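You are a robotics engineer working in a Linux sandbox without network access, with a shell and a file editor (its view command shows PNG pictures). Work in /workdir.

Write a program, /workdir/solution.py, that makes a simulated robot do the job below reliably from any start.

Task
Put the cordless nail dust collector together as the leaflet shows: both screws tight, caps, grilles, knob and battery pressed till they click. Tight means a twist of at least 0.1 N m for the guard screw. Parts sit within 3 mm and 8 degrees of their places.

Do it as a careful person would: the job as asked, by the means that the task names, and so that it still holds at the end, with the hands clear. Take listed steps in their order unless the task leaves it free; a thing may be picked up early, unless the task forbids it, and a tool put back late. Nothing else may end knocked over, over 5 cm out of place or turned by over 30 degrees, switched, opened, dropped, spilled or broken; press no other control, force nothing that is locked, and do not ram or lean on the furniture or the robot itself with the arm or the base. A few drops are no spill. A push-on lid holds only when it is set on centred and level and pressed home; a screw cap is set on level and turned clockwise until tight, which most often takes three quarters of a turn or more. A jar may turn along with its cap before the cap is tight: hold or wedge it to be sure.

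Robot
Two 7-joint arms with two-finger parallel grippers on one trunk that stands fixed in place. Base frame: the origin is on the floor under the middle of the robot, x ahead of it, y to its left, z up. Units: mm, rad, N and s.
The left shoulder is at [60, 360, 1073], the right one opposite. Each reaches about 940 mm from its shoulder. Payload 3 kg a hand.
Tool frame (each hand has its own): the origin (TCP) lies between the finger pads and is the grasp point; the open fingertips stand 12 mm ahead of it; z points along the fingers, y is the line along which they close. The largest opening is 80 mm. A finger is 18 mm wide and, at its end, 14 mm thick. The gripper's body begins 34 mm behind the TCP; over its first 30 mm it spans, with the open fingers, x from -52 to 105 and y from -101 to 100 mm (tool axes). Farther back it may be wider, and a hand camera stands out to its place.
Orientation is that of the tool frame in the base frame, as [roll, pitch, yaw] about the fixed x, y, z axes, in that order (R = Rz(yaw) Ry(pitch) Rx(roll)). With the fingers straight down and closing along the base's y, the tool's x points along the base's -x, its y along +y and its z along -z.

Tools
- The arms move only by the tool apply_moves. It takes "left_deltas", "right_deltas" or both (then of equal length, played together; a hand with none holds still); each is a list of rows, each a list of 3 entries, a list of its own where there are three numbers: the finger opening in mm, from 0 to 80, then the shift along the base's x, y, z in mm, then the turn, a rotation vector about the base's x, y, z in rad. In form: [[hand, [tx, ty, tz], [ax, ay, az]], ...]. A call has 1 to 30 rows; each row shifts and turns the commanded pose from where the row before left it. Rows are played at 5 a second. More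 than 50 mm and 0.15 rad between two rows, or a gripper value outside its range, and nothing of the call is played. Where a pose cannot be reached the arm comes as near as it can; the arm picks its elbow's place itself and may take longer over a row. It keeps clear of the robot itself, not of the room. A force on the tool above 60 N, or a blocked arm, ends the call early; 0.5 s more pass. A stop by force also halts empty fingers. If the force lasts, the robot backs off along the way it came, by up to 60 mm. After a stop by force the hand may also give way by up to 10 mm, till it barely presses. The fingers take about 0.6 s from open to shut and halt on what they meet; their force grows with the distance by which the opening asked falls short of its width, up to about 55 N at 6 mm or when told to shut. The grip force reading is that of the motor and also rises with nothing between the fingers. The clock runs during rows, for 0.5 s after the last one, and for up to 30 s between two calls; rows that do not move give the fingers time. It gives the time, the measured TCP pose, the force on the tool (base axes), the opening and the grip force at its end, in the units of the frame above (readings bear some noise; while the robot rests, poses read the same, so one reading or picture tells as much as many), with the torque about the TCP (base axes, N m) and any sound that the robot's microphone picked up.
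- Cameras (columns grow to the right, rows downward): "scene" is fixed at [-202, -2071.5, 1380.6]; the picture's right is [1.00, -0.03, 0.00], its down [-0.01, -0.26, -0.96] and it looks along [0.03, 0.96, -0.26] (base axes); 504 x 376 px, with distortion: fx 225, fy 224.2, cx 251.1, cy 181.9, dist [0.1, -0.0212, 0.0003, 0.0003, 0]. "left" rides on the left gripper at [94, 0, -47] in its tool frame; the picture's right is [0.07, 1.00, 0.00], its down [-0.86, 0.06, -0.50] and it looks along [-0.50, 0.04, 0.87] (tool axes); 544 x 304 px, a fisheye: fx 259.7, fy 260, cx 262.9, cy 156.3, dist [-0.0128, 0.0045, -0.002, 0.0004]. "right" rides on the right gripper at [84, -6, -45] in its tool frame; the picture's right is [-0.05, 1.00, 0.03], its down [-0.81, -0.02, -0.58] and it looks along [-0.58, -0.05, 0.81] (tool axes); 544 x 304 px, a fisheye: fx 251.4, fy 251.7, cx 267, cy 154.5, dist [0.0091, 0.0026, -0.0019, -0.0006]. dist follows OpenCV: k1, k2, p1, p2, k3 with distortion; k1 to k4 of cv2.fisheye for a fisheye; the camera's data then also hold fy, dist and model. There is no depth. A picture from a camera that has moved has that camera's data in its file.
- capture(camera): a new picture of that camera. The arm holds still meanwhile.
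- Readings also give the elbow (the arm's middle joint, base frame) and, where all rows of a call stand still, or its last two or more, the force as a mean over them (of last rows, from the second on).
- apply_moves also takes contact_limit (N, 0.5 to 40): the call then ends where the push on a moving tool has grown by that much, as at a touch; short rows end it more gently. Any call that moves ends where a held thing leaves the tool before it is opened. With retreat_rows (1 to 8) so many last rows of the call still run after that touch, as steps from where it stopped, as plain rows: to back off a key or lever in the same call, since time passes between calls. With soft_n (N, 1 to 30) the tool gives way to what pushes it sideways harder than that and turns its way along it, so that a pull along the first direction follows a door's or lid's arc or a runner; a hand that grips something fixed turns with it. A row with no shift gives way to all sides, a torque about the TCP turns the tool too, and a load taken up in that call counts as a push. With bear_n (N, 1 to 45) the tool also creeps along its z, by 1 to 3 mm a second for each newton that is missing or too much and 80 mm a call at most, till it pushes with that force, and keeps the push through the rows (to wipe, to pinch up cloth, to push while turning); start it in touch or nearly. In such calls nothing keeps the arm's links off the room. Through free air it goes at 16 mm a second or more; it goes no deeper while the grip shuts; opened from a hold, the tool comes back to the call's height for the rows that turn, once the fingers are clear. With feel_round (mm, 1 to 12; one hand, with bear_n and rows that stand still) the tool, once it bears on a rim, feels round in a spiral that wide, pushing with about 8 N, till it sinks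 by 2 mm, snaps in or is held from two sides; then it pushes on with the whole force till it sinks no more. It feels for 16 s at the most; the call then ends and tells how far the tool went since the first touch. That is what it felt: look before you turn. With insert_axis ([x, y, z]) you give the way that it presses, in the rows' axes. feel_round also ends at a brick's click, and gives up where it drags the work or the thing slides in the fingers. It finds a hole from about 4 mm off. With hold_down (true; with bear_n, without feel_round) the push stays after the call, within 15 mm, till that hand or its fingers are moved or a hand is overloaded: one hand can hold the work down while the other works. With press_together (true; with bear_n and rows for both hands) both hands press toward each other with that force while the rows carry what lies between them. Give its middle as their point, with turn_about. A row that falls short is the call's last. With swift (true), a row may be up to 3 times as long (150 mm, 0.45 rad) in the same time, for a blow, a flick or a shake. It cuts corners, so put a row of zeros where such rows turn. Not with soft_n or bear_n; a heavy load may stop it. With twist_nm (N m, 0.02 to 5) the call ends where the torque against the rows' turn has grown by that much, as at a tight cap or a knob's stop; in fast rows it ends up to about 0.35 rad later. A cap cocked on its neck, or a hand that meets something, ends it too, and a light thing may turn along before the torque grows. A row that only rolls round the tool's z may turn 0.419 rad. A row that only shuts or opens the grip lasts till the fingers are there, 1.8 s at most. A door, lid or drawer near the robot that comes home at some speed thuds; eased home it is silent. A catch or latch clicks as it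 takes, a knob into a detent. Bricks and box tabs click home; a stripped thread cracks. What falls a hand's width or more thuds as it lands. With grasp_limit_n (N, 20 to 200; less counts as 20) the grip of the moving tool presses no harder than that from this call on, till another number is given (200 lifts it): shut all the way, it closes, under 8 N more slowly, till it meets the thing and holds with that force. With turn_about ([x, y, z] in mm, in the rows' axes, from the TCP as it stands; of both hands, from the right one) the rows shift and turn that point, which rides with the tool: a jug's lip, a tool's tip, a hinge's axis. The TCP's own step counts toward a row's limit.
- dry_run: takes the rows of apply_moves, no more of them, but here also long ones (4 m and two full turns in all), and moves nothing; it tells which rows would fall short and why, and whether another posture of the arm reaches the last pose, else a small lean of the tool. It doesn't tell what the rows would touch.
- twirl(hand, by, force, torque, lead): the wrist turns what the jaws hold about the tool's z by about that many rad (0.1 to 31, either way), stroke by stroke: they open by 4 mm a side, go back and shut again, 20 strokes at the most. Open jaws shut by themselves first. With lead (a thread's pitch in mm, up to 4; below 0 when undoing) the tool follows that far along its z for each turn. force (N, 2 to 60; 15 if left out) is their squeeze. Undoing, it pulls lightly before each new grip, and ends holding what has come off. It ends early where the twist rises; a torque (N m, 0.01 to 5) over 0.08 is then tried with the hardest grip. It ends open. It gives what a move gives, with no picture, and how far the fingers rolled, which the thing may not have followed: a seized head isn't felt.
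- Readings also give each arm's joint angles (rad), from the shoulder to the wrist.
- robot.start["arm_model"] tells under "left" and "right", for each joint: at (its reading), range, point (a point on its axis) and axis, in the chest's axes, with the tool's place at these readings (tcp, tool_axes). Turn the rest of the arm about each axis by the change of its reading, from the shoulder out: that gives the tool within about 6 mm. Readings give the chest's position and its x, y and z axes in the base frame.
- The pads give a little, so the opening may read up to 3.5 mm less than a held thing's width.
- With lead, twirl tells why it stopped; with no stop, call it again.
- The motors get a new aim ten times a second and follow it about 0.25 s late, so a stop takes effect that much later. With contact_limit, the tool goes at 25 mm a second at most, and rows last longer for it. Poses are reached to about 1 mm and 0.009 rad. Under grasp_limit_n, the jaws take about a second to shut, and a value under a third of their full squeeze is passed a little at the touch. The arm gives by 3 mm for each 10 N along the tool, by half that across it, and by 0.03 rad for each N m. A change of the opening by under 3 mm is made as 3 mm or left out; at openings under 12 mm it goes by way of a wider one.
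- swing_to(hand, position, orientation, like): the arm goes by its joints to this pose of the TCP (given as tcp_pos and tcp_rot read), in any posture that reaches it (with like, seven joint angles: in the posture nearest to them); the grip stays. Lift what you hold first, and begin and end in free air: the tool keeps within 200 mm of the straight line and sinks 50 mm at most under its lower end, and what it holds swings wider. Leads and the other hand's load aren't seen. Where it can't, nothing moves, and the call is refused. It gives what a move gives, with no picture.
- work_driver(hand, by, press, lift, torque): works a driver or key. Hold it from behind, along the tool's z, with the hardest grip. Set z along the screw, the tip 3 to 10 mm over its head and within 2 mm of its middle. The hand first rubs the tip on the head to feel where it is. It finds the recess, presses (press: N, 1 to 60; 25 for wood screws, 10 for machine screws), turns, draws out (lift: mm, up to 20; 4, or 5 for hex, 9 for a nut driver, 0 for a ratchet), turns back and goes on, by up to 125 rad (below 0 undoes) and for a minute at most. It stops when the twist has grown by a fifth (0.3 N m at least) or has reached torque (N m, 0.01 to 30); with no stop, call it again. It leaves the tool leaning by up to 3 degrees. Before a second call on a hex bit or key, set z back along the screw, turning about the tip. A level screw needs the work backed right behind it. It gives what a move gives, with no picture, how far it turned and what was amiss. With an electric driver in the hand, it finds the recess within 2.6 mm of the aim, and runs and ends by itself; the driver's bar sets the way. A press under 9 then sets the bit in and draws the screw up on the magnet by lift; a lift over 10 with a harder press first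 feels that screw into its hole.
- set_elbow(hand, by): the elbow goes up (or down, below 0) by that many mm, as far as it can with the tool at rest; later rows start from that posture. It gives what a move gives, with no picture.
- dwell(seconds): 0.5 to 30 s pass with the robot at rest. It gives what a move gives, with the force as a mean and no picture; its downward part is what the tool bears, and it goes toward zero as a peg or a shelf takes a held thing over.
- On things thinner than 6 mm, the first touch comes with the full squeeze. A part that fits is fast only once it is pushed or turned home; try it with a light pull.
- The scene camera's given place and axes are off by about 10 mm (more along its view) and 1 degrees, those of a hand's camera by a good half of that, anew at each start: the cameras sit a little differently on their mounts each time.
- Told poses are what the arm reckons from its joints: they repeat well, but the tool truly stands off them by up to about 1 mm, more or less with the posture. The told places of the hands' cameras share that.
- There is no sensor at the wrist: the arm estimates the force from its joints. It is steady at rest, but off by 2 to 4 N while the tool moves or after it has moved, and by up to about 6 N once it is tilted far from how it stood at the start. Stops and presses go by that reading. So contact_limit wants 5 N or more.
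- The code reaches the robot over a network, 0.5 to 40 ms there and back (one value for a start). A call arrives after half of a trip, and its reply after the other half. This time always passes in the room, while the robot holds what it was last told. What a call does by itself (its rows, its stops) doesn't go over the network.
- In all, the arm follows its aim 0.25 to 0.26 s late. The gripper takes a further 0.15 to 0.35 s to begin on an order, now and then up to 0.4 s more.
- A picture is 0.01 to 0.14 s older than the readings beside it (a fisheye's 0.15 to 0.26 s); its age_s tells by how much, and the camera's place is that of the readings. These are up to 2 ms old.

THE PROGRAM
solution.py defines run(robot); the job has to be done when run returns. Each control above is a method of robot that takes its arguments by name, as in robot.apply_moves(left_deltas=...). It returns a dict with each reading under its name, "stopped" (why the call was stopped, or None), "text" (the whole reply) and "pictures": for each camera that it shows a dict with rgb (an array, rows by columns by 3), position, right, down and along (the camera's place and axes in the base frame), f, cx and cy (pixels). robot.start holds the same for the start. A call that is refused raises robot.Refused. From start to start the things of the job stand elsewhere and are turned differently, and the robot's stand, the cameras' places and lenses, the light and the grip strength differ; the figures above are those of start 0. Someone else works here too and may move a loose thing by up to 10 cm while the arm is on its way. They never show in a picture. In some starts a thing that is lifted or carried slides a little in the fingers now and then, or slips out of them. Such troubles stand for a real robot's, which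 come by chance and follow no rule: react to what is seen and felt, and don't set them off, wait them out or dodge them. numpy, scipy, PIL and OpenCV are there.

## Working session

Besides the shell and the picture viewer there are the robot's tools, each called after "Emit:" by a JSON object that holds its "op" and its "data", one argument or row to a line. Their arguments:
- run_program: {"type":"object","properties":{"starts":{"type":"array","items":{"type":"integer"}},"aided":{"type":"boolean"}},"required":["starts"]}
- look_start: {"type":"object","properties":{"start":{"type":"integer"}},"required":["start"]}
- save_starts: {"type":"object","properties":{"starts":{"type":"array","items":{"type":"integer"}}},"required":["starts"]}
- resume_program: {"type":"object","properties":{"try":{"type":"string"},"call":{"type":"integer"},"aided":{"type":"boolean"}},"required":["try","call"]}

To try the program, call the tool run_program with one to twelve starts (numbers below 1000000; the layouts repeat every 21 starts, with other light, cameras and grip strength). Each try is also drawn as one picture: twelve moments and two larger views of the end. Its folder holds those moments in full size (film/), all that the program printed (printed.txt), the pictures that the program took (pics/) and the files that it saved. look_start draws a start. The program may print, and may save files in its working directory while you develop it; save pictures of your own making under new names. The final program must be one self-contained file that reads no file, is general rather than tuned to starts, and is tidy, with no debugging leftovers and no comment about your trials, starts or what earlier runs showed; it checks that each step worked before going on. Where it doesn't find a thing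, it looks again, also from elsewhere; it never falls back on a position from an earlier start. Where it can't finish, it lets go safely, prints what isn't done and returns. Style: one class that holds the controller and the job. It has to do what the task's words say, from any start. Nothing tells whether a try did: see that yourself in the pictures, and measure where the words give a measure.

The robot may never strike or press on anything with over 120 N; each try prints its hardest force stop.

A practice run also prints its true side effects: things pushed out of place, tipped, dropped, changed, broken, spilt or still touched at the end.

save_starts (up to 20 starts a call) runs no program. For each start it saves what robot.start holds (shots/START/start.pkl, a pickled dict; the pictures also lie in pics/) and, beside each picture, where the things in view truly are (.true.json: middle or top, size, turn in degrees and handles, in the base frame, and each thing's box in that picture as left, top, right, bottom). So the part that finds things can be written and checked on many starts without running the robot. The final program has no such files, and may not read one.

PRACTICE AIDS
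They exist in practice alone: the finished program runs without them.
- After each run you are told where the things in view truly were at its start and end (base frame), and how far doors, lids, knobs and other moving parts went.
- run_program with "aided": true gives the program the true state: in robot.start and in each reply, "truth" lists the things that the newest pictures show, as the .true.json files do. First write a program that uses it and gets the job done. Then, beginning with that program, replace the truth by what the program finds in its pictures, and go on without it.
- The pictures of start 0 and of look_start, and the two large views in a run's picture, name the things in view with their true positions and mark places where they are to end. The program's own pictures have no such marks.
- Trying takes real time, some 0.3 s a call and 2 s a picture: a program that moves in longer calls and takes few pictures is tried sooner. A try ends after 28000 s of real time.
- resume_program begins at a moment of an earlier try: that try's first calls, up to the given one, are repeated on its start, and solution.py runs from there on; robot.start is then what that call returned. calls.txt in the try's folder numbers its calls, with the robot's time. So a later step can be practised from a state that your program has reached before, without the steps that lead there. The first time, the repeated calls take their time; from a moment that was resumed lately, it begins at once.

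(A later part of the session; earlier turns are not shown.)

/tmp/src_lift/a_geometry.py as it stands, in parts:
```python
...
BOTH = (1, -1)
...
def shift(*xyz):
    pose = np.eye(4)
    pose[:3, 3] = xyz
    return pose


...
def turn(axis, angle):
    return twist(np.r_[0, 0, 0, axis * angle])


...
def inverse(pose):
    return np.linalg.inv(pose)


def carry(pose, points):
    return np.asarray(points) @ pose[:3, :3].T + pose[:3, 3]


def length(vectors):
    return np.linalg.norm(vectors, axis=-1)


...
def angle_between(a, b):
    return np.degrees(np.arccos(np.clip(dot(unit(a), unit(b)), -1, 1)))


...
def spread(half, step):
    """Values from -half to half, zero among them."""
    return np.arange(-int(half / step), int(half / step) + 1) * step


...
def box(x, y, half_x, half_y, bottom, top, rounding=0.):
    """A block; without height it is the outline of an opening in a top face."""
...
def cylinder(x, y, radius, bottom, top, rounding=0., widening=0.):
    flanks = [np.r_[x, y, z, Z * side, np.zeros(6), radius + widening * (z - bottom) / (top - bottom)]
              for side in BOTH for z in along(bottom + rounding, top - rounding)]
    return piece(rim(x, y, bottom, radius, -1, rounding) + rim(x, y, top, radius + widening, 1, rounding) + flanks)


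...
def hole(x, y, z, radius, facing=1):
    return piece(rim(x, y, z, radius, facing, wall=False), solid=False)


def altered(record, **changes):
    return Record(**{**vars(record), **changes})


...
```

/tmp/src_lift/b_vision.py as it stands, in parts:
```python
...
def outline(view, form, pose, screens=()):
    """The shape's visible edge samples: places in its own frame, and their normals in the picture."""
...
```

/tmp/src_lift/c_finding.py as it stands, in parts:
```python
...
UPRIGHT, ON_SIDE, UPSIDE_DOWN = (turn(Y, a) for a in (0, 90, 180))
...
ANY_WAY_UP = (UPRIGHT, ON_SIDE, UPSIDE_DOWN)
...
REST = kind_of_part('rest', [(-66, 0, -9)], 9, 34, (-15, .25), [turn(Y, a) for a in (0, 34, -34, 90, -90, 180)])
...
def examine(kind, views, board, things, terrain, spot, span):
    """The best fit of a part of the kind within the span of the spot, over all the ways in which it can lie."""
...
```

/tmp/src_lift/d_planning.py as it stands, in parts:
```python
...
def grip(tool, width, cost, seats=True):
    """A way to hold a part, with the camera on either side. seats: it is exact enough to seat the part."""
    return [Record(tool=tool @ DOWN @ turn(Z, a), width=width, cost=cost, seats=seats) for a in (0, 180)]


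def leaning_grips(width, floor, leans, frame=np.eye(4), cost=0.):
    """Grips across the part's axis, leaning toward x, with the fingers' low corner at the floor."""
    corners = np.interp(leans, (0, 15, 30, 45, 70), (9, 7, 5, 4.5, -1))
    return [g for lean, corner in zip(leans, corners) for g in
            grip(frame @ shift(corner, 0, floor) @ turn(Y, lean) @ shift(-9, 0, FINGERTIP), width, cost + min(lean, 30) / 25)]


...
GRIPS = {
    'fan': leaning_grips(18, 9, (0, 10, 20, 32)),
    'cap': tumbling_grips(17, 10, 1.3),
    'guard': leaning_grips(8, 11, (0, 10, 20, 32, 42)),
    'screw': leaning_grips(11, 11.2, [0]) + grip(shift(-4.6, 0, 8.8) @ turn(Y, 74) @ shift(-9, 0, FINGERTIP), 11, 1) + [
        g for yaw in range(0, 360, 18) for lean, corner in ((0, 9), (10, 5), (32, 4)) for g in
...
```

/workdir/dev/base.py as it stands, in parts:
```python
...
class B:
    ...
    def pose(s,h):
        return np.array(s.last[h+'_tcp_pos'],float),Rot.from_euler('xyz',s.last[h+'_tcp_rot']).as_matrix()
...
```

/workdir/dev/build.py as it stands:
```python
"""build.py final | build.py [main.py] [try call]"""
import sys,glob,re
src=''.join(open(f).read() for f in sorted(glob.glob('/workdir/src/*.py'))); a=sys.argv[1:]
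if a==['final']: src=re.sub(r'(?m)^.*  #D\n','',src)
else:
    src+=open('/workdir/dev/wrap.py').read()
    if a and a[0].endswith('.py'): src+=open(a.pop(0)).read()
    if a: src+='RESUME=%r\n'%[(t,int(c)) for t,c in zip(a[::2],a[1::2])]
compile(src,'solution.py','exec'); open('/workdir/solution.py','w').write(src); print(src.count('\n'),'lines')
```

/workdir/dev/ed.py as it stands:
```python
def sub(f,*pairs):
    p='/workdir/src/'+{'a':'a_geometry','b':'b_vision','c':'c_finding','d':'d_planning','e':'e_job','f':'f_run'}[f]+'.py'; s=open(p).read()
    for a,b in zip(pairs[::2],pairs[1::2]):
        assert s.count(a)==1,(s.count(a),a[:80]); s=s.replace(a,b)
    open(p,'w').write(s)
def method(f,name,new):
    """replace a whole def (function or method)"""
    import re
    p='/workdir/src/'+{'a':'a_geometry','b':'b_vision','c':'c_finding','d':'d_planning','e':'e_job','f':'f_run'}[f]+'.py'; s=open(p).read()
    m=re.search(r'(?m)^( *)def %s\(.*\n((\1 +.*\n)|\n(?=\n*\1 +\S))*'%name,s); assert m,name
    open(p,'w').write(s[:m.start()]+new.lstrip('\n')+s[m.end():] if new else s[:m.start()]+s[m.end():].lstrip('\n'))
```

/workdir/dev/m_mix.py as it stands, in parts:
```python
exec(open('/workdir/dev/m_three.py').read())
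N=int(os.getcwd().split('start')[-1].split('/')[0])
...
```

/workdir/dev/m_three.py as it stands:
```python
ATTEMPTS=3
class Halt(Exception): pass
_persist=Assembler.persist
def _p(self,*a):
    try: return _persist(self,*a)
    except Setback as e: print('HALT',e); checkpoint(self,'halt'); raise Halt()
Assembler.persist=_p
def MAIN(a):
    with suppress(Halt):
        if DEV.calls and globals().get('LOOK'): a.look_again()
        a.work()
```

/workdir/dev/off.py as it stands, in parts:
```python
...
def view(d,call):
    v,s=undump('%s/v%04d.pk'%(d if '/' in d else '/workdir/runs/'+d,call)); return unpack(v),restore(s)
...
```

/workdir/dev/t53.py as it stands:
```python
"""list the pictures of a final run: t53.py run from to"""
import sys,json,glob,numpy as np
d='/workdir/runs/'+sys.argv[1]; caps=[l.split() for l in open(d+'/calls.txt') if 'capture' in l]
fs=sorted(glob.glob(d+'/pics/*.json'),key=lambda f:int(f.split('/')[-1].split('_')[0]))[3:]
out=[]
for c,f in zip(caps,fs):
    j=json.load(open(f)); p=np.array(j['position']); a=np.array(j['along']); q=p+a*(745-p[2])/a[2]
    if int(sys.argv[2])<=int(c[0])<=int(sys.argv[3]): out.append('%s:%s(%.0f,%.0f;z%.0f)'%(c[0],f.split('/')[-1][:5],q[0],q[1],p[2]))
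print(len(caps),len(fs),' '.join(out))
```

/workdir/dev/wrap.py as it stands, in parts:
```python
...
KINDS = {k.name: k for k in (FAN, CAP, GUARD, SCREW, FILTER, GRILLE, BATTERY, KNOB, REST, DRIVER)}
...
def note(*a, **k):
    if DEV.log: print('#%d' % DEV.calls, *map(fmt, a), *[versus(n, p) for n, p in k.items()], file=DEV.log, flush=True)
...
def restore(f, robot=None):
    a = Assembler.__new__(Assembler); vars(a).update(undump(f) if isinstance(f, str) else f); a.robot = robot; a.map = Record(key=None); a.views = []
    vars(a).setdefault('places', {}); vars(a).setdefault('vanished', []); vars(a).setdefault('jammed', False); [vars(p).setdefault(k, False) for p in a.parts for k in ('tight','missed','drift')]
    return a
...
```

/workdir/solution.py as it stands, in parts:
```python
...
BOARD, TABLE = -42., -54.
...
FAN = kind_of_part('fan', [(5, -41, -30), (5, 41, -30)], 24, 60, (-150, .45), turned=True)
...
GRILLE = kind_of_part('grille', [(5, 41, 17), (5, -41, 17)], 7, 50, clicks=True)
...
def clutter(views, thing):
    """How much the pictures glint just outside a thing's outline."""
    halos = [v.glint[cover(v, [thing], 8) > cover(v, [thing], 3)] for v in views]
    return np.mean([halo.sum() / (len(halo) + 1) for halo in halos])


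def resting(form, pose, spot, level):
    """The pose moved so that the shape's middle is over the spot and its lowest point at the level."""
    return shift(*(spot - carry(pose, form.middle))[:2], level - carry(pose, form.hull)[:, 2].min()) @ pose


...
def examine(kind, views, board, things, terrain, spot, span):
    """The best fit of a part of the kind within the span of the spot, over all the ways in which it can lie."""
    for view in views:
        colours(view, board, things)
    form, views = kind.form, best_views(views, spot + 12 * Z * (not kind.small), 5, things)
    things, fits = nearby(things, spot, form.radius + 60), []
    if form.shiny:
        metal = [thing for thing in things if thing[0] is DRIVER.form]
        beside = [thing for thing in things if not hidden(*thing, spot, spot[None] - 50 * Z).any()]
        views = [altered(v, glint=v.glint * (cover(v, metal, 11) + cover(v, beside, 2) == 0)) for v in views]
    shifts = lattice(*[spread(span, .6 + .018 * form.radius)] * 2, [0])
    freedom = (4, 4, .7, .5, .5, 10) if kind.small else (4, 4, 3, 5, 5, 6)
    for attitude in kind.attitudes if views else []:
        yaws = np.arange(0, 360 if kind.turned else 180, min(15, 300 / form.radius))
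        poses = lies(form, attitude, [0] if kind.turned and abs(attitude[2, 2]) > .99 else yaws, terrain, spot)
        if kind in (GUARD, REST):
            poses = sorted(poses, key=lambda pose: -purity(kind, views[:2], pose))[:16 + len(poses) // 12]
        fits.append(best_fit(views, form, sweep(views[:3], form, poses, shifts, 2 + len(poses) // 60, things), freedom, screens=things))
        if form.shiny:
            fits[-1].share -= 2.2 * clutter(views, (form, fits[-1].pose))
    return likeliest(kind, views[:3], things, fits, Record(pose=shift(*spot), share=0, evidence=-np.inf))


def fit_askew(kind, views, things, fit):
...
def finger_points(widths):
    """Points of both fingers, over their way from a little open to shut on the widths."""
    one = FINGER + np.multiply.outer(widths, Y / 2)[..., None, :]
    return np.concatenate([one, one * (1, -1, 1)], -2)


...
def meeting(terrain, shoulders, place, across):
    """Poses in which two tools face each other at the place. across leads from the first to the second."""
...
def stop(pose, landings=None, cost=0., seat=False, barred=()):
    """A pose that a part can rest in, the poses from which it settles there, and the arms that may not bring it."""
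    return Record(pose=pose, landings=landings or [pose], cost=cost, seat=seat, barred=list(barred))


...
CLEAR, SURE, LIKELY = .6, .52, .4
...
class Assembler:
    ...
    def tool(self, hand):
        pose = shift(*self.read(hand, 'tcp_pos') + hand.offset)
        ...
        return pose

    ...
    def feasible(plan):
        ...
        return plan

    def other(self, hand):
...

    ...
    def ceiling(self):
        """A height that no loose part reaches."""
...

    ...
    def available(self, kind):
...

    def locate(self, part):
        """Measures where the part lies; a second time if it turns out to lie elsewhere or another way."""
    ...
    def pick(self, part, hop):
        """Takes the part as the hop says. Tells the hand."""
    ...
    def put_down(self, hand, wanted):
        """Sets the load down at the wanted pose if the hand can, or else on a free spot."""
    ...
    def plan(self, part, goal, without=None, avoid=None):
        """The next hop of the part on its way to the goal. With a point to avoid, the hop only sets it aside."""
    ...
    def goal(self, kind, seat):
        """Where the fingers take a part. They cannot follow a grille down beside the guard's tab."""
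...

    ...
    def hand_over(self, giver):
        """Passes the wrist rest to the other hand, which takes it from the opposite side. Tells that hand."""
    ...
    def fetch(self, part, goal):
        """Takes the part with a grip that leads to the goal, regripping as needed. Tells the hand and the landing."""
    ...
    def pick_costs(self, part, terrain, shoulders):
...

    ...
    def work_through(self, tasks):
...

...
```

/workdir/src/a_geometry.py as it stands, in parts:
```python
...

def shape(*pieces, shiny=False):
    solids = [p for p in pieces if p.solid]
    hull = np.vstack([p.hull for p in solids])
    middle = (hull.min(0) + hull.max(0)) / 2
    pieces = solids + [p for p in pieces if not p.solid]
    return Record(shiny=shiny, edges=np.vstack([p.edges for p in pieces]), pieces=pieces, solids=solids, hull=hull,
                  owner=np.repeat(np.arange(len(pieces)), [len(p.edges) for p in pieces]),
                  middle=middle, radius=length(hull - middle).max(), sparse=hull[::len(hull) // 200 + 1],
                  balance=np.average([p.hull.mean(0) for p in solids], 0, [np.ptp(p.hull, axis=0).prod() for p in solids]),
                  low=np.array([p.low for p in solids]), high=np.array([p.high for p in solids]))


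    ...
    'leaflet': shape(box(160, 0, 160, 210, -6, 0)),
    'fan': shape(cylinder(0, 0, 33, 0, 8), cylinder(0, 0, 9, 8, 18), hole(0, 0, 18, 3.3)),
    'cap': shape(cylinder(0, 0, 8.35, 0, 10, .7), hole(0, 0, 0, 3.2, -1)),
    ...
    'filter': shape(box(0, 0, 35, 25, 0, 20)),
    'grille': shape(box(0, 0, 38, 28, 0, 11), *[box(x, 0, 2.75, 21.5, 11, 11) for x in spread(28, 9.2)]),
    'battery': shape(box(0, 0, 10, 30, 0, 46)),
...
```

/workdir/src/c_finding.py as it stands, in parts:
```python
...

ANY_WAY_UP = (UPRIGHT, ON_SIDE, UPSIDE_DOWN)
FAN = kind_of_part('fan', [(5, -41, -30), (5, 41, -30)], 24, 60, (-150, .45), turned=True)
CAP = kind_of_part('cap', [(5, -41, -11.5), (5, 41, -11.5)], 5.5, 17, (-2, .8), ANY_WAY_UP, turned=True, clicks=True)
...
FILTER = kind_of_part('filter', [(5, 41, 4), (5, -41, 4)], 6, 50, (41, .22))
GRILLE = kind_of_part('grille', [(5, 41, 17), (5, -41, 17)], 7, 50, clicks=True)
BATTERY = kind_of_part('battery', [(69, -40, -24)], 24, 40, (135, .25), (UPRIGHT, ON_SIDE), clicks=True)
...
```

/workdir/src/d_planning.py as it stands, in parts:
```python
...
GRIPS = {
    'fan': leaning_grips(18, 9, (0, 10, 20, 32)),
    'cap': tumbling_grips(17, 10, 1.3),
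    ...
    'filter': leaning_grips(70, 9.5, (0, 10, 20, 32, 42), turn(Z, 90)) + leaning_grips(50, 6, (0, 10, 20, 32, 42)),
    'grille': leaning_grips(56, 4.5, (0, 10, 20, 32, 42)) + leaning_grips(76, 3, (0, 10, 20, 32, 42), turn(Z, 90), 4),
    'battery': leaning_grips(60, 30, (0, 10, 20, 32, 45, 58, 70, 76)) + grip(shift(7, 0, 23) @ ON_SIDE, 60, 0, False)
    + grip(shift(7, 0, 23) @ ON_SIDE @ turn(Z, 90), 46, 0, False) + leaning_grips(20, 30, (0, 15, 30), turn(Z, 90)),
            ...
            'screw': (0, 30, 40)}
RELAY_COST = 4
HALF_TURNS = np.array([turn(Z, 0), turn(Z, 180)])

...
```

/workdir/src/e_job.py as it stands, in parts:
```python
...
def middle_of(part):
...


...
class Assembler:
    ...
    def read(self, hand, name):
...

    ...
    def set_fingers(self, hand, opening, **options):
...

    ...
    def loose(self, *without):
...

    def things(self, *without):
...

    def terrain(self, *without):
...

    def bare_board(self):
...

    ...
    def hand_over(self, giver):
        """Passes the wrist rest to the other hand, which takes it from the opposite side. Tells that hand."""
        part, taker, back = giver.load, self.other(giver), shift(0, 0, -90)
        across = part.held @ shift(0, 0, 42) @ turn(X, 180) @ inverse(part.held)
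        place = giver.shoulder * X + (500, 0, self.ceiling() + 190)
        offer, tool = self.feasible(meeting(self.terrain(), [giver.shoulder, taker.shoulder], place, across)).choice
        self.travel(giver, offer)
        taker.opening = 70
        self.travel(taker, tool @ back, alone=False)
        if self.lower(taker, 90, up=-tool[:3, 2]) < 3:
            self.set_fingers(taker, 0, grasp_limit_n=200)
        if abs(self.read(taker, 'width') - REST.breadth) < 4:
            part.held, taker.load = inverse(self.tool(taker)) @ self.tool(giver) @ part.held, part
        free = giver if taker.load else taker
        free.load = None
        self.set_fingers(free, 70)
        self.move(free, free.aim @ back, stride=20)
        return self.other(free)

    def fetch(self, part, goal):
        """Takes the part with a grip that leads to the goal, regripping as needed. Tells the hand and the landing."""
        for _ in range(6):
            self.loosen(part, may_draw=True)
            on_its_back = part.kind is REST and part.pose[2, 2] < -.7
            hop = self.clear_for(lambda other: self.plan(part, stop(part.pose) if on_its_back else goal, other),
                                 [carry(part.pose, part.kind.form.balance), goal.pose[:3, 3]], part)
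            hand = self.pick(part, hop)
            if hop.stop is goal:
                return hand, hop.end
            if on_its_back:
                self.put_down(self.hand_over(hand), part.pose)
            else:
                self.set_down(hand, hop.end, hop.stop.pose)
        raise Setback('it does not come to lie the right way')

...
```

```bash
cd /workdir && python3 dev/t53.py 068_start98 60 110 | fold -w 220; sed -n '/^def in_sight/,/^def /p;/^def outline/,/^def /p;/^def match_edges/,/^def sweep/p' src/b_vision.py; sed -n 30,60p dev/off.py | cut -c1-220
```

```text
199 199 63:079_r(632,-161;z982) 65:081_r(625,-72;z982) 68:085_l(693,219;z870) 70:087_l(645,161;z871) 72:089_l(637,224;z816) 77:095_l(714,-123;z851) 79:097_l(690,-111;z826) 84:103_l(684,-107;z819) 86:105_l(675,331;z871) 8
8:107_l(649,262;z871) 90:110_l(621,323;z829) 95:115_l(694,-34;z863) 97:118_l(679,-22;z839) 102:123_l(675,-19;z832) 104:125_l(558,105;z862) 106:128_l(506,75;z861) 109:131_r(502,69;z842)
def in_sight(view, points, screens=()):
    seen = in_picture(view, project(view, points))
    for form, pose in (*view.screens, *screens):
        seen[seen] = ~hidden(form, pose, view.camera[:3, 3], points[seen]).any(-1)
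    return seen


def cover(view, things, border=0):
def outline(view, form, pose, screens=()):
    """The shape's visible edge samples: places in its own frame, and their normals in the picture."""
    edges = form.edges
    place, run, first, second, rounding = edges[:, :3], edges[:, 3:6], edges[:, 6:9], edges[:, 9:12], edges[:, 12]
    to_eye = carry(inverse(pose), view.camera[:3, 3]) - place
    square = to_eye - run * dot(to_eye, run)[:, None]
    facing = np.sort([dot(unit(to_eye), first), dot(unit(to_eye), second)], axis=0)
    flank, crease = length(first) == 0, facing[0] > 0
    side = unit(np.cross(run, to_eye))
    side[dot(side, first + second) < 0] *= -1
    grazing = unit(side + unit(square) * (rounding / (length(square) + 1e-9))[:, None])
    place = place + rounding[:, None] * np.where(crease[:, None], unit(first + second), grazing)
    seen = np.where(flank, length(square) > rounding + .1 * length(to_eye), facing[1] > .08 * (rounding <= 2))
    seen &= ~(crease & (rounding > 2))
    others = form.owner[seen, None] != np.arange(len(form.solids))
    seen[seen] = ~(hidden(form, pose, view.camera[:3, 3], carry(pose, place[seen])) & others).any(-1)
    seen[seen] = in_sight(view, carry(pose, place[seen]), screens)
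    place, run = place[seen], run[seen]
    heading = unit(project(view, carry(pose, place + .1 * run)) - project(view, carry(pose, place)))
    return place, heading[:, ::-1] * (-1, 1)


def nearest_edges(view, pixels, normals, reach):
def match_edges(views, form, pose, reach, screens=()):
    matches = []
    for view in views:
        place, normals = outline(view, form, pose, screens)
        if len(place):
            pixels = project(view, carry(pose, place))
            offset, weight = nearest_edges(view, pixels, normals, reach)
            matches.append(Record(view=view, place=place, normals=normals, offset=offset, weight=weight,
                                  pixels=pixels + normals * offset[:, None]))
    return matches


def misfit(match, pose, camera=None):
    return dot(project(match.view, carry(pose, match.place), camera) - match.pixels, match.normals) * match.weight


def agreement(view, pixels, normals):
    """From -1 to 1: how well the picture's edges at the pixels run as the normals ask."""
    doubled = np.stack([normals[:, 0] ** 2 - normals[:, 1] ** 2, 2 * normals[:, 0] * normals[:, 1]], -1)
    return dot(sample(view.grain, pixels), doubled)


def merits(view, form, pose, shifts, screens):
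    """How well the picture suits the shape at each shift of the pose. Shiny metal also shows by its glints."""
    place, normals = outline(view, form, pose, screens)
    if not len(place):
        return np.zeros(len(shifts))
    points = carry(pose, place)
    pixels = project(view, points)
    slopes = np.stack([project(view, points + axis) - pixels for axis in np.eye(3)])
    merit = np.concatenate([(agreement(view, pixels + np.tensordot(batch, slopes, 1), normals) - .2).sum(1)
                            for batch in np.array_split(shifts, len(shifts) // 1000 + 1)])
    if form.shiny:
        inside = np.argwhere(cover(view, [(form, pose)]))[::2, ::-1]
        merit += 225 * sample(view.glint, inside + (shifts @ slopes.mean(1))[:, None]).mean(1)
    return merit


def sweep(views, form, poses, shifts, keep, screens=()):
    """survey views (calibrated) and the state after the survey"""
    ck=sorted(glob.glob(d+'/ck*.pk'))[1]; a=restore(ck); V=[]
    for f in sorted(glob.glob(d+'/v*.pk'))[1:13]:
        v,s=undump(f); v=unpack(v); h=[h for h in a.hands if h.name==v.hand][0]; v.camera=shift(*h.offset)@v.camera@h.correction; V.append(v)
    return V,a
```

```bash
cd /workdir && python3 - <<'EOF'
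import cv2,numpy as np
ims=[]
for f in ['085_left','089_left','097_left','793_right']:
    im=cv2.imread(f'runs/068_start98/pics/{f}.png')[::-1,::-1].copy(); im=cv2.resize(im,None,fx=1.45,fy=1.45,interpolation=cv2.INTER_CUBIC); cv2.putText(im,f,(5,25),0,.9,(0,255,255),2); ims.append(im)
cv2.imwrite('v/a.png',np.vstack([np.hstack(ims[i:i+2]) for i in range(0,4,2)]))
EOF
cat dev/m_stress.py; cat dev/wrap.py | cut -c1-200
```

```text
"""practice of the recovery: the fingers open once in each task while carrying; no screwing"""
ATTEMPTS=5
ST=Record(left=0,rng=None,fails=[])
_move=Assembler.move
def _m(self,hand,*goals,stride=48.):
    if hand.load and stride==25 and ST.left:
        ST.left-=1
        poses=[p for a,b in zip((hand.aim,*goals),goals) for p in steps(a,b,stride)]; k=int(ST.rng.uniform(.05,.95)*len(poses))
        rows=self.rows(hand,poses[:k]); hand.opening=min(self.read(hand,'width')+10,80); rows+=self.rows(hand,(poses+poses[-1:]*3)[k:k+3])
        self.play((hand,rows)); note('DROP',hand.load,k,len(poses),carry(inverse(self.housing),hand.aim[:3,3])); self.lose(hand)
    return _move(self,hand,*goals,stride=stride)
Assembler.move=_m
Assembler.run_down=lambda self,s:None
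_w=Assembler.work_through
def _wt(self,tasks):
    ST.rng=ST.rng or np.random.default_rng(int(time.time()*1000)%100000+os.getpid())
    for t in tasks:
        if 'tighten' in t[0] or 'screwdriver' in t[0]: continue
        ST.left=t[0].startswith('fit')*(1+('screw' in t[0])); _w(self,[t]); ST.left=0
        if t[0] not in self.done:
            ST.fails.append(t[0])
            if len(ST.fails)>2 or any(k in t[0] for k in ('find','fan','guard')): return
Assembler.work_through=_wt

# ======================= DEV WRAPPER
import pickle, time, os, traceback
np.set_printoptions(precision=1, suppress=True, linewidth=200)
cv2.setNumThreads(1)
KINDS = {k.name: k for k in (FAN, CAP, GUARD, SCREW, FILTER, GRILLE, BATTERY, KNOB, REST, DRIVER)}
NAMES={'fan':'fan wheel','cap':'hub cap','guard':'fan guard','screw':'guard screw','filter':'filter cartridge','grille':'filter grille','battery':'battery pack','knob':'speed knob','rest':'wrist rest'
STD=('time_s','left_tcp','right_tcp','left_ft','right_ft','left_mom','right_mom','left_wid','right_wid','left_grip','right_grip','left_joint','right_joint','left_elbow','right_elbow','chest','left joi
DEV = Record(log=None, calls=0, truth=[], t0=time.time(), sim=0, pic=None)
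class Pk(pickle.Pickler):
    def persistent_id(s, o):
        if isinstance(o, Record) and KINDS.get(getattr(o, 'name', None)) is o: return o.name
class Up(pickle.Unpickler):
    def persistent_load(s, n): return KINDS[n]
def dump(o, f):
    with open(f, 'wb') as h: Pk(h).dump(o)
def undump(f): return Up(open(f, 'rb')).load()
def fmt(a):
    if isinstance(a, (float, np.floating)): return '%.2f' % a
    if isinstance(a, np.ndarray) and a.shape == (4, 4): return '<%s %s %.0f>' % (a[:3, 3].round(), lean_and_yaw(a)[0][:2].round(), lean_and_yaw(a)[1])
    if isinstance(a, Record): return getattr(a, 'name', None) or (a.kind.name if hasattr(a, 'kind') else '.')
    return str(a)
def versus(name, pose, truth=None):
    c = carry(pose, SHAPES[name].middle); T = [t for t in (truth or DEV.truth) if t['name'] == NAMES[name]]
    if not T: return '%s@%s t%.0f' % (name, c, angle_between(pose[:3, 2], Z))
    t = min(T, key=lambda t: length(c - t['centre']))
    return '%s@%s err%s t%.0f/%d' % (name, c.round(), c - t['centre'], angle_between(pose[:3, 2], Z), t['tilt'])
def note(*a, **k):
    if DEV.log: print('#%d' % DEV.calls, *map(fmt, a), *[versus(n, p) for n, p in k.items()], file=DEV.log, flush=True)
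class Proxy:
    def __init__(s, robot): s.r = robot; s.start = robot.start; s.Refused = robot.Refused
    def __getattr__(s, name):
        def call(**k):
            t = time.time(); o = getattr(s.r, name)(**k); DEV.calls += 1
            if name == 'capture':
                DEV.truth = o.get('truth') or []; DEV.pic = dict(o['pictures'][k['camera']])
            elif name != 'dry_run':
                h = k.get('hand') or ('left' if 'left_deltas' in k else 'right'); DEV.sim = o['time_s']
                txt = '|'.join(l for l in o['text'].split('\n') if not l.startswith(STD))
                txt = re.sub(r'stopped in row (\d+).*?the force on the tool changed[^|]*', r'TOUCH\1', txt); txt = re.sub(r'stops so far[^|]*', '', txt)
                print('  %d %s%s n%d t%.0f/%.0f' % (DEV.calls, h[0], '' if name == 'apply_moves' else ' ' + name, len(k.get(h + '_deltas', ())), o['time_s'], time.time() - DEV.t0), np.array(o[h + '_tc
                      'w%.1f/%.0f' % (o[h + '_width'], o[h + '_grip_force']), *['%s=%s' % (a[:5], b) for a, b in k.items() if np.isscalar(b) and a != 'hand'], txt[:260], file=DEV.log, flush=True)
            return o
        return call
def pack(v): return dict(vars(altered(v, image=v.image.astype(np.uint8), grain=None, glint=None, screens=None, colour=None)), opening=v.opening)
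def unpack(d):
    v = Record(**{**d, **layers(d['image'].astype(np.float32)), 'screens': [(fingers(d['opening']), d['tool'])]}); del v.colour
    return v
_look = Assembler.look
def look(self, hand):
    v = _look(self, hand); v.opening = float(self.read(hand, 'width')); v.truth = DEV.truth; v.call = DEV.calls; v.hand = hand.name
    dump((pack(v), state(self)), 'v%04d.pk' % DEV.calls); return v
Assembler.look = look
def state(self): return {k: v for k, v in vars(self).items() if k not in ('robot', 'map', 'views')}
def checkpoint(self, tag):
    dump(state(self), 'ck%04d.pk' % DEV.calls); note('=====', tag)
def restore(f, robot=None):
    a = Assembler.__new__(Assembler); vars(a).update(undump(f) if isinstance(f, str) else f); a.robot = robot; a.map = Record(key=None); a.views = []
    vars(a).setdefault('places', {}); vars(a).setdefault('vanished', []); vars(a).setdefault('jammed', False); [vars(p).setdefault(k, False) for p in a.parts for k in ('tight','missed','drift')]
    return a
def run(robot):
    DEV.log = open('log.txt', 'w')
    if RESUME and robot.start.get('time_s', 9) > 1:
        C = [(restore('/workdir/runs/%s/ck%04d.pk' % r, Proxy(robot)), r) for r in RESUME]
        a, r = min(C, key=lambda c: sum(length(np.subtract(c[0].reading[k], robot.start[k])) for k in ('left_tcp_pos', 'right_tcp_pos') if k in robot.start)); DEV.calls = r[1]; note('resumed', r)
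    else: a = Assembler(Proxy(robot))
    try: MAIN(a)
    except Exception: print(traceback.format_exc()[-600:]); note(traceback.format_exc())
    print('sim %.0f real %.0f cpu %.0f calls %d rss %d' % (DEV.sim, time.time() - DEV.t0, time.process_time(), DEV.calls, __import__('resource').getrusage(0).ru_maxrss // 1024))
RESUME = None
def MAIN(a): a.work()
```

View /workdir/v/a.png

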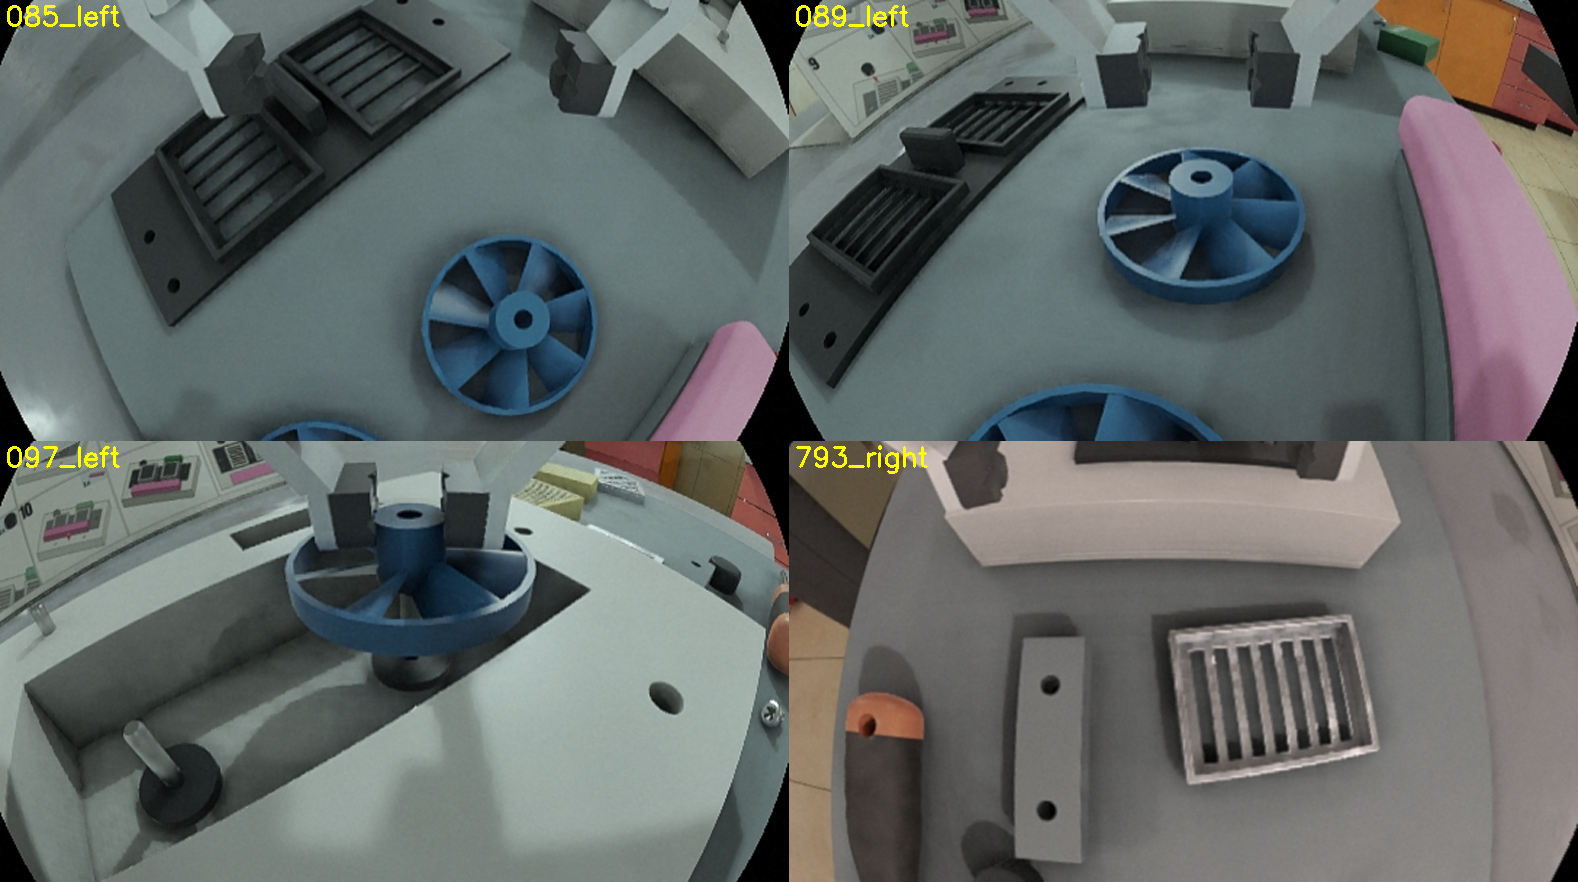

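```bash
cd /workdir && cp -r src /tmp/src_068 && cat > /tmp/e6.py <<'EOF'
exec(open('/workdir/dev/ed.py').read())
sub('a','''def shape(*pieces, shiny=False):''','''def hollowed(block, *outlines):
    """A block that is open below, where the outlines show inside it."""
    from_below = np.r_[np.ones(6), -np.ones(7)]
    return altered(block, edges=np.vstack([block.edges] + [outline.edges * from_below for outline in outlines]))


def slots(height):
    return [box(x, 0, 2.75, 21.5, height, height) for x in spread(28, 9.2)]


def shape(*pieces, shiny=False):''',
"""    'fan': shape(cylinder(0, 0, 33, 0, 8), cylinder(0, 0, 9, 8, 18), hole(0, 0, 18, 3.3)),""",
"""    'fan': shape(cylinder(0, 0, 33, 0, 8), cylinder(0, 0, 9, 8, 18), hole(0, 0, 18, 3.3),
                 hole(0, 0, 0, 9, -1), hole(0, 0, 0, 3.3, -1)),""",
"""shape(box(0, 0, 38, 28, 0, 11), *[box(x, 0, 2.75, 21.5, 11, 11) for x in spread(28, 9.2)]),""",
"""shape(hollowed(box(0, 0, 38, 28, 0, 11), box(0, 0, 35.5, 25.5, 0, 0), *slots(8)), *slots(11)),""")
sub('c',"""ANY_WAY_UP = (UPRIGHT, ON_SIDE, UPSIDE_DOWN)""","""EITHER_WAY_UP, ANY_WAY_UP = (UPRIGHT, UPSIDE_DOWN), (UPRIGHT, ON_SIDE, UPSIDE_DOWN)""",
"24, 60, (-150, .45), turned=True)","24, 60, (-150, .45), EITHER_WAY_UP, turned=True)",
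"7, 50, clicks=True)","7, 50, None, EITHER_WAY_UP, clicks=True)")
sub('d',"""    'fan': leaning_grips(18, 9, (0, 10, 20, 32)),""","""    'fan': leaning_grips(18, 9, (0, 10, 20, 32)) + leaning_grips(66, 8, (0, 10, 20), shift(0, 0, 18) @ UPSIDE_DOWN),""",
"""leaning_grips(76, 3, (0, 10, 20, 32, 42), turn(Z, 90), 4),""","""leaning_grips(76, 3, (0, 10, 20, 32, 42), turn(Z, 90), 4)
    + [g for side in BOTH for g in leaning_grips(56, 2.5, (0, 15), shift(15 * side, 0, 11) @ UPSIDE_DOWN)],""",
"""RELAY_COST = 4
""","""TURNING_OVER = {'fan': shift(0, 0, 20) @ turn(X, 180) @ turn(Z, 90), 'grille': shift(0, 0, 11) @ turn(Y, 180),
                'rest': shift(0, 0, 42) @ turn(X, 180)}
RELAY_COST = 4
""")
sub('e','''"""Passes the wrist rest to the other hand, which''','''"""Passes the load to the other hand, which''',
"across = part.held @ shift(0, 0, 42) @ turn(X, 180) @ inverse(part.held)","across = part.held @ TURNING_OVER[part.kind.name] @ inverse(part.held)",
"taker.opening = 70","taker.opening = 80","self.set_fingers(free, 70)","self.set_fingers(free, 80)",
"if abs(self.read(taker, 'width') - REST.breadth) < 4:","if any(abs(self.read(taker, 'width') - grip.width) < 4 for grip in GRIPS[part.kind.name]):",
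"on_its_back = part.kind is REST and part.pose[2, 2] < -.7","on_its_back = part.kind.name in TURNING_OVER and part.pose[2, 2] < -.7")
EOF
python3 /tmp/e6.py
head -c 1500 dev/t45.py; echo; echo ---; head -c 1500 dev/t47.py; echo; grep -n "attitudes" src/*.py | cut -c1-150; git -C /workdir log 2>/dev/null | head -3; grep -n "inspect" runs/060_start80/log.txt | grep -E "fan|grille"
```

```text
"""zoom on where a thing truly is: run:kind:from:to[:index] -> the nearest views in that range"""
exec(open('/workdir/dev/off.py').read())
ims=[]
for s in sys.argv[1:]:
    d,k,a0,a1,*xy=s.split(':'); V=[view(d,c) for c in sorted(int(x[-7:-3]) for x in glob.glob('runs/%s/v*.pk'%d)) if int(a0)<=c<=int(a1)]
    a=V[-1][1]; V=[v for v,_ in V]; p=carry(a.housing,(float(xy[0]),float(xy[1]),0))
    T=[t for t in truths(V) if t['name']==NAMES[k]]; t=min(T,key=lambda t:length(p-t['centre'])) if T else dict(centre=p,tilt=-1); c=np.array(t['centre'],float)
    if len(xy)>2: c=p
    print(s,[(carry(inverse(a.housing),t['centre']).round().tolist(),t['tilt']) for t in T])
    for v in best_views(V,c+10*Z,3,a.things()[:1]): ims.append(overlay(v,SHAPES[k],shift(*c-SHAPES[k].middle),250,max(70,2.8*SHAPES[k].radius),'%s %d'%(d,v.call),dots=False))
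show(tile(ims,6))

---
"""overlay of replayed inspections: run:call ..."""
exec(open('/workdir/dev/t46.py').read().split('for d,cs,kind')[0])
ims=[]
for d,cs,kind,c,e,t,tt,old in cases:
    vs=[view(d,k) for k in cs]; a=vs[-1][1]; vs=[v for v,_ in vs]; q=list(vs); a.look_from=lambda *x,**k:q.pop(0)
    part=[p for p in a.loose() if p.kind is kind and length(middle_of(p)-c)<25]; f=a.inspect(kind,c,*part[:1])
    print(d,cs,'%.2f ev %.1f ext %d pur %.2f'%(f.share,f.evidence,getattr(f,'extent',0),purity(kind,vs,f.pose)))
    ims+=[overlay(v,kind.form,f.pose,300,110,'%s %d'%(d[5:],v.call),a.things(*part[:1])) for v in vs]
show(tile(ims,4))

src/c_finding.py:10:def kind_of_part(name, seats, entry, breadth, tint=None, attitudes=(UPRIGHT,), turned=False, clicks=False):
src/c_finding.py:14:                  attitudes=attitudes, turned=turned, clicks=clicks, small=form.radius < 20, height=form.hull[:, 2].max(),
src/c_finding.py:182:    for attitude in kind.attitudes if views else []:
src/c_finding.py:214:    ups = np.array([(attitude @ spin)[2, :3] for attitude in kind.attitudes for spin in kind.spins]) @ pose[:3, :3].T
src/d_planning.py:333:    for spot, attitude in itertools.product(free_spots(terrain, board, 18), kind.attitudes[:1 if kind is SCREW else None]):
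85:#73 inspect 0.73 fan@[756.  59. 739.] err[-0.4  0.5 -0.4] t0/0
109:#92 inspect 0.73 fan@[684. 287. 739.] err[ 0.2  0.1 -0.2] t0/0
1073:#975 inspect 0.82 grille@[ 588. -555.  735.] err[-0.1  0.4  0.3] t1/0
1106:#1000 inspect 0.85 grille@[ 686. -573.  735.] err[-0.  -0.1  0.2] t1/0
```

```bash
cd /workdir && cat > dev/t61.py <<'EOF'
"""upright vs upside-down evidence on logged inspections"""
exec(open('/workdir/dev/off.py').read())
rows=[]
for d in sorted(sum((glob.glob('runs/%s'%g) for g in sys.argv[2:]),[])):
    if not os.path.exists(d+'/log.txt'): continue
    calls=sorted(int(x[-7:-3]) for x in glob.glob(d+'/v*.pk'))
    for l in open(d+'/log.txt'):
        m=re.match(r'#(\d+) inspect (\S+) (%s)@\[(.*?)\] err\[(.*?)\] t(\d+)/(\d+)'%sys.argv[1],l)
        if not m or float(m[2])<.35: continue
        c=int(m[1]); kind=KINDS[m[3]]; spot=np.array(m[4].split(),float)
        try: vs=[view(d,k) for k in calls[calls.index(c)-1:calls.index(c)+1]]
        except Exception: continue
        a=vs[-1][1]; vs=[v for v,_ in vs]
        part=[p for p in a.loose() if p.kind is kind and length(middle_of(p)-spot)<25][:1]; both=kind.attitudes; F=[]
        for att in both:
            kind.attitudes=[att]; F.append(examine(kind,vs,a.board,a.things(*part),a.terrain(*part) if spot[2]>a.board[2,3]-28 else a.bare_board(),spot,20))
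        kind.attitudes=both
        rows.append((F[1].evidence/F[0].evidence,d[5:],c,m[7],*['%.2f/%.0f z%.1f t%.0f'%(f.share,f.evidence,(carry(f.pose,kind.form.middle)-spot)[2],angle_between(f.pose[:3,2],Z)) for f in F]))
rows.sort(key=lambda r:-r[0]); print(len(rows),np.percentile([max(r[0],-1) for r in rows if r[0]==r[0]],[10,50,90]))
for r in rows[:12]: print('%.2f'%r[0],*r[1:])
EOF
(timeout 500 python3 dev/t61.py fan '060_*' '055_*' '052_*' '049_*' > /tmp/f.txt 2>&1 & timeout 500 python3 dev/t61.py grille '060_*' '055_*' '052_*' > /tmp/g.txt 2>&1; wait); cat /tmp/f.txt /tmp/g.txt
```

```text
73 [0.34 0.42 0.57]
4.37 049_start43 123 32 0.31/0 z2.1 t13 0.37/1 z-1.7 t173
2.71 049_start28 117 51 0.31/0 z-6.4 t25 0.34/1 z-4.5 t141
1.78 049_start28 454 48 0.31/0 z-5.0 t23 0.32/0 z-7.1 t140
1.11 049_start28 129 51 0.33/0 z0.1 t22 0.34/1 z-1.1 t146
0.70 049_start33 108 16 0.48/2 z1.1 t22 0.44/2 z2.3 t177
0.67 049_start43 87 0 0.46/2 z-0.7 t1 0.41/1 z0.1 t179
0.61 049_start33 124 16 0.52/3 z-1.4 t21 0.44/2 z0.2 t176
0.57 049_start44 181 0 0.74/5 z0.1 t0 0.56/3 z0.2 t178
0.56 055_start69 158 0 0.69/5 z0.4 t1 0.53/3 z-9.7 t179
0.54 049_start44 141 0 0.73/5 z0.4 t0 0.55/3 z0.6 t178
0.52 060_start87 88 0 0.76/6 z0.4 t0 0.55/3 z0.6 t177
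0.50 060_start87 68 0 0.77/6 z0.4 t0 0.54/3 z0.6 t177
43 [0.12 0.22 0.43]
1.27 052_start57 689 0 0.44/3 z0.7 t12 0.46/4 z1.8 t171
0.71 052_start58 697 12 0.79/11 z-0.4 t11 0.62/8 z7.2 t170
0.45 052_start54 591 0 0.83/12 z-0.0 t1 0.52/5 z3.8 t175
0.45 052_start56 674 0 0.86/13 z-0.2 t1 0.53/6 z3.3 t175
0.44 052_start56 653 0 0.88/13 z0.2 t1 0.53/6 z7.3 t165
0.42 060_start85 628 12 0.83/12 z0.1 t12 0.51/5 z4.8 t174
0.40 052_start57 715 13 0.85/12 z0.1 t13 0.50/5 z5.0 t164
0.37 052_start56 663 0 0.88/13 z0.4 t0 0.50/5 z7.5 t165
0.34 055_start68 739 0 0.81/11 z-0.4 t1 0.46/4 z3.1 t175
0.32 055_start73 545 0 0.80/11 z-0.0 t1 0.45/4 z1.7 t167
0.26 052_start56 615 0 0.86/13 z-0.2 t1 0.43/3 z0.7 t176
0.25 060_start86 578 14 0.83/12 z0.1 t13 0.43/3 z0.9 t167
```

```bash
cd /workdir && grep -c TURNING_OVER src/*.py; cat > /tmp/e7.py <<'EOF'
exec(open('/workdir/dev/ed.py').read())
sub('c',"""            fits[-1].share -= 2.2 * clutter(views, (form, fits[-1].pose))
""","""            fits[-1].share -= 2.2 * clutter(views, (form, fits[-1].pose))
        if kind in (FAN, GRILLE) and attitude is UPSIDE_DOWN and fits[-1].share < SURE:
            fits.pop()
""")
EOF
python3 /tmp/e7.py; cat > dev/m_flip.py <<'EOF'
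"""turns a fan and a grille over on purpose, then lets the ordinary code recover"""
exec(open('/workdir/dev/m_three.py').read())
def flip(a,kind):
    old=GRIPS[kind.name]
    if kind is GRILLE: GRIPS['grille']=[g for s in BOTH for g in leaning_grips(56,2.5,(0,15),shift(15*s,0,0))]
    try:
        part=min(a.available(kind),key=lambda p:a.pick_costs(p,a.terrain(p),a.shoulders).min()); a.locate(part)
        hand=a.pick(part,a.feasible(a.plan(part,stop(part.pose)))); a.put_down(a.hand_over(hand),part.pose)
    finally: GRIPS[kind.name]=old
def recover(a,kind):
    part=min(a.available(kind),key=lambda p:p.pose[2,2]); note('recover',part.pose[2,2])
    hand,_=a.fetch(part,a.goal(kind,kind.seats[0])); a.put_down(hand,part.pose); a.locate(part)
def MAIN(a):
    with suppress(Halt):
        a.work_through([('s',a.survey),('c',a.count_parts),('d',a.draw_board),('flip fan',flip,a,FAN),('flip grille',flip,a,GRILLE),('look',a.look_again),
                        ('recover grille',recover,a,GRILLE),('recover fan',recover,a,FAN)])
        a.work_through([('away',a.park,h) for h in a.hands])
EOF
cat > dev/t62.py <<'EOF'
exec(open('/workdir/dev/off.py').read())
d='runs/060_start80'; a=restore(sorted(glob.glob(d+'/ck*.pk'))[2])
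for kind in (FAN,GRILLE):
  for part in [p for p in a.loose() if p.kind is kind]:
    old=part.pose; part.pose=resting(kind.form,part.pose@UPSIDE_DOWN,middle_of(part),a.board[2,3]+BOARD); t=time.time()
    hop=a.plan(part,stop(part.pose)); held=inverse(hop.grip.tool); across=held@TURNING_OVER[kind.name]@inverse(held); g=a.hands[hop.arm]
    m=meeting(a.terrain(),[g.shoulder,a.other(g).shoulder],g.shoulder*X+(500,0,a.ceiling()+190),across)
    T=carry(across,finger_points(80)); gap=cdist(np.vstack([T,carry(across,finger_points(GRIPS[kind.name][0].width))]),finger_points(hop.grip.width)).min()
    print(kind.name,'%.1f'%hop.cost,g.name,hop.way,hop.grip.tool[:3,3],(inverse(held)@across)[:3,3],'meet %.1f gap %.1f'%(m.cost,gap),'%.1fs'%(time.time()-t)); part.pose=old
EOF
python3 dev/t62.py; python3 dev/build.py dev/m_flip.py
```

```text
src/a_geometry.py:0
src/b_vision.py:0
src/c_finding.py:0
src/d_planning.py:1
src/e_job.py:2
src/f_run.py:0
fan 0.5 left 11 [-0.97  0.   -3.87] [-0.    0.97 23.87] meet 1.6 gap 23.2 0.5s
fan 0.0 left 9 [ 0.   0.  -2.5] [ 0.  -0.  22.5] meet 1.7 gap 24.0 0.4s
grille 0.0 right 24 [-15.   0.  -4.] [15.  0. 15.] meet 1.8 gap 11.6 0.4s
grille 0.0 right 20 [15.  0. -4.] [-15.   0.  15.] meet 1.7 gap 11.6 0.4s
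2203 lines
```

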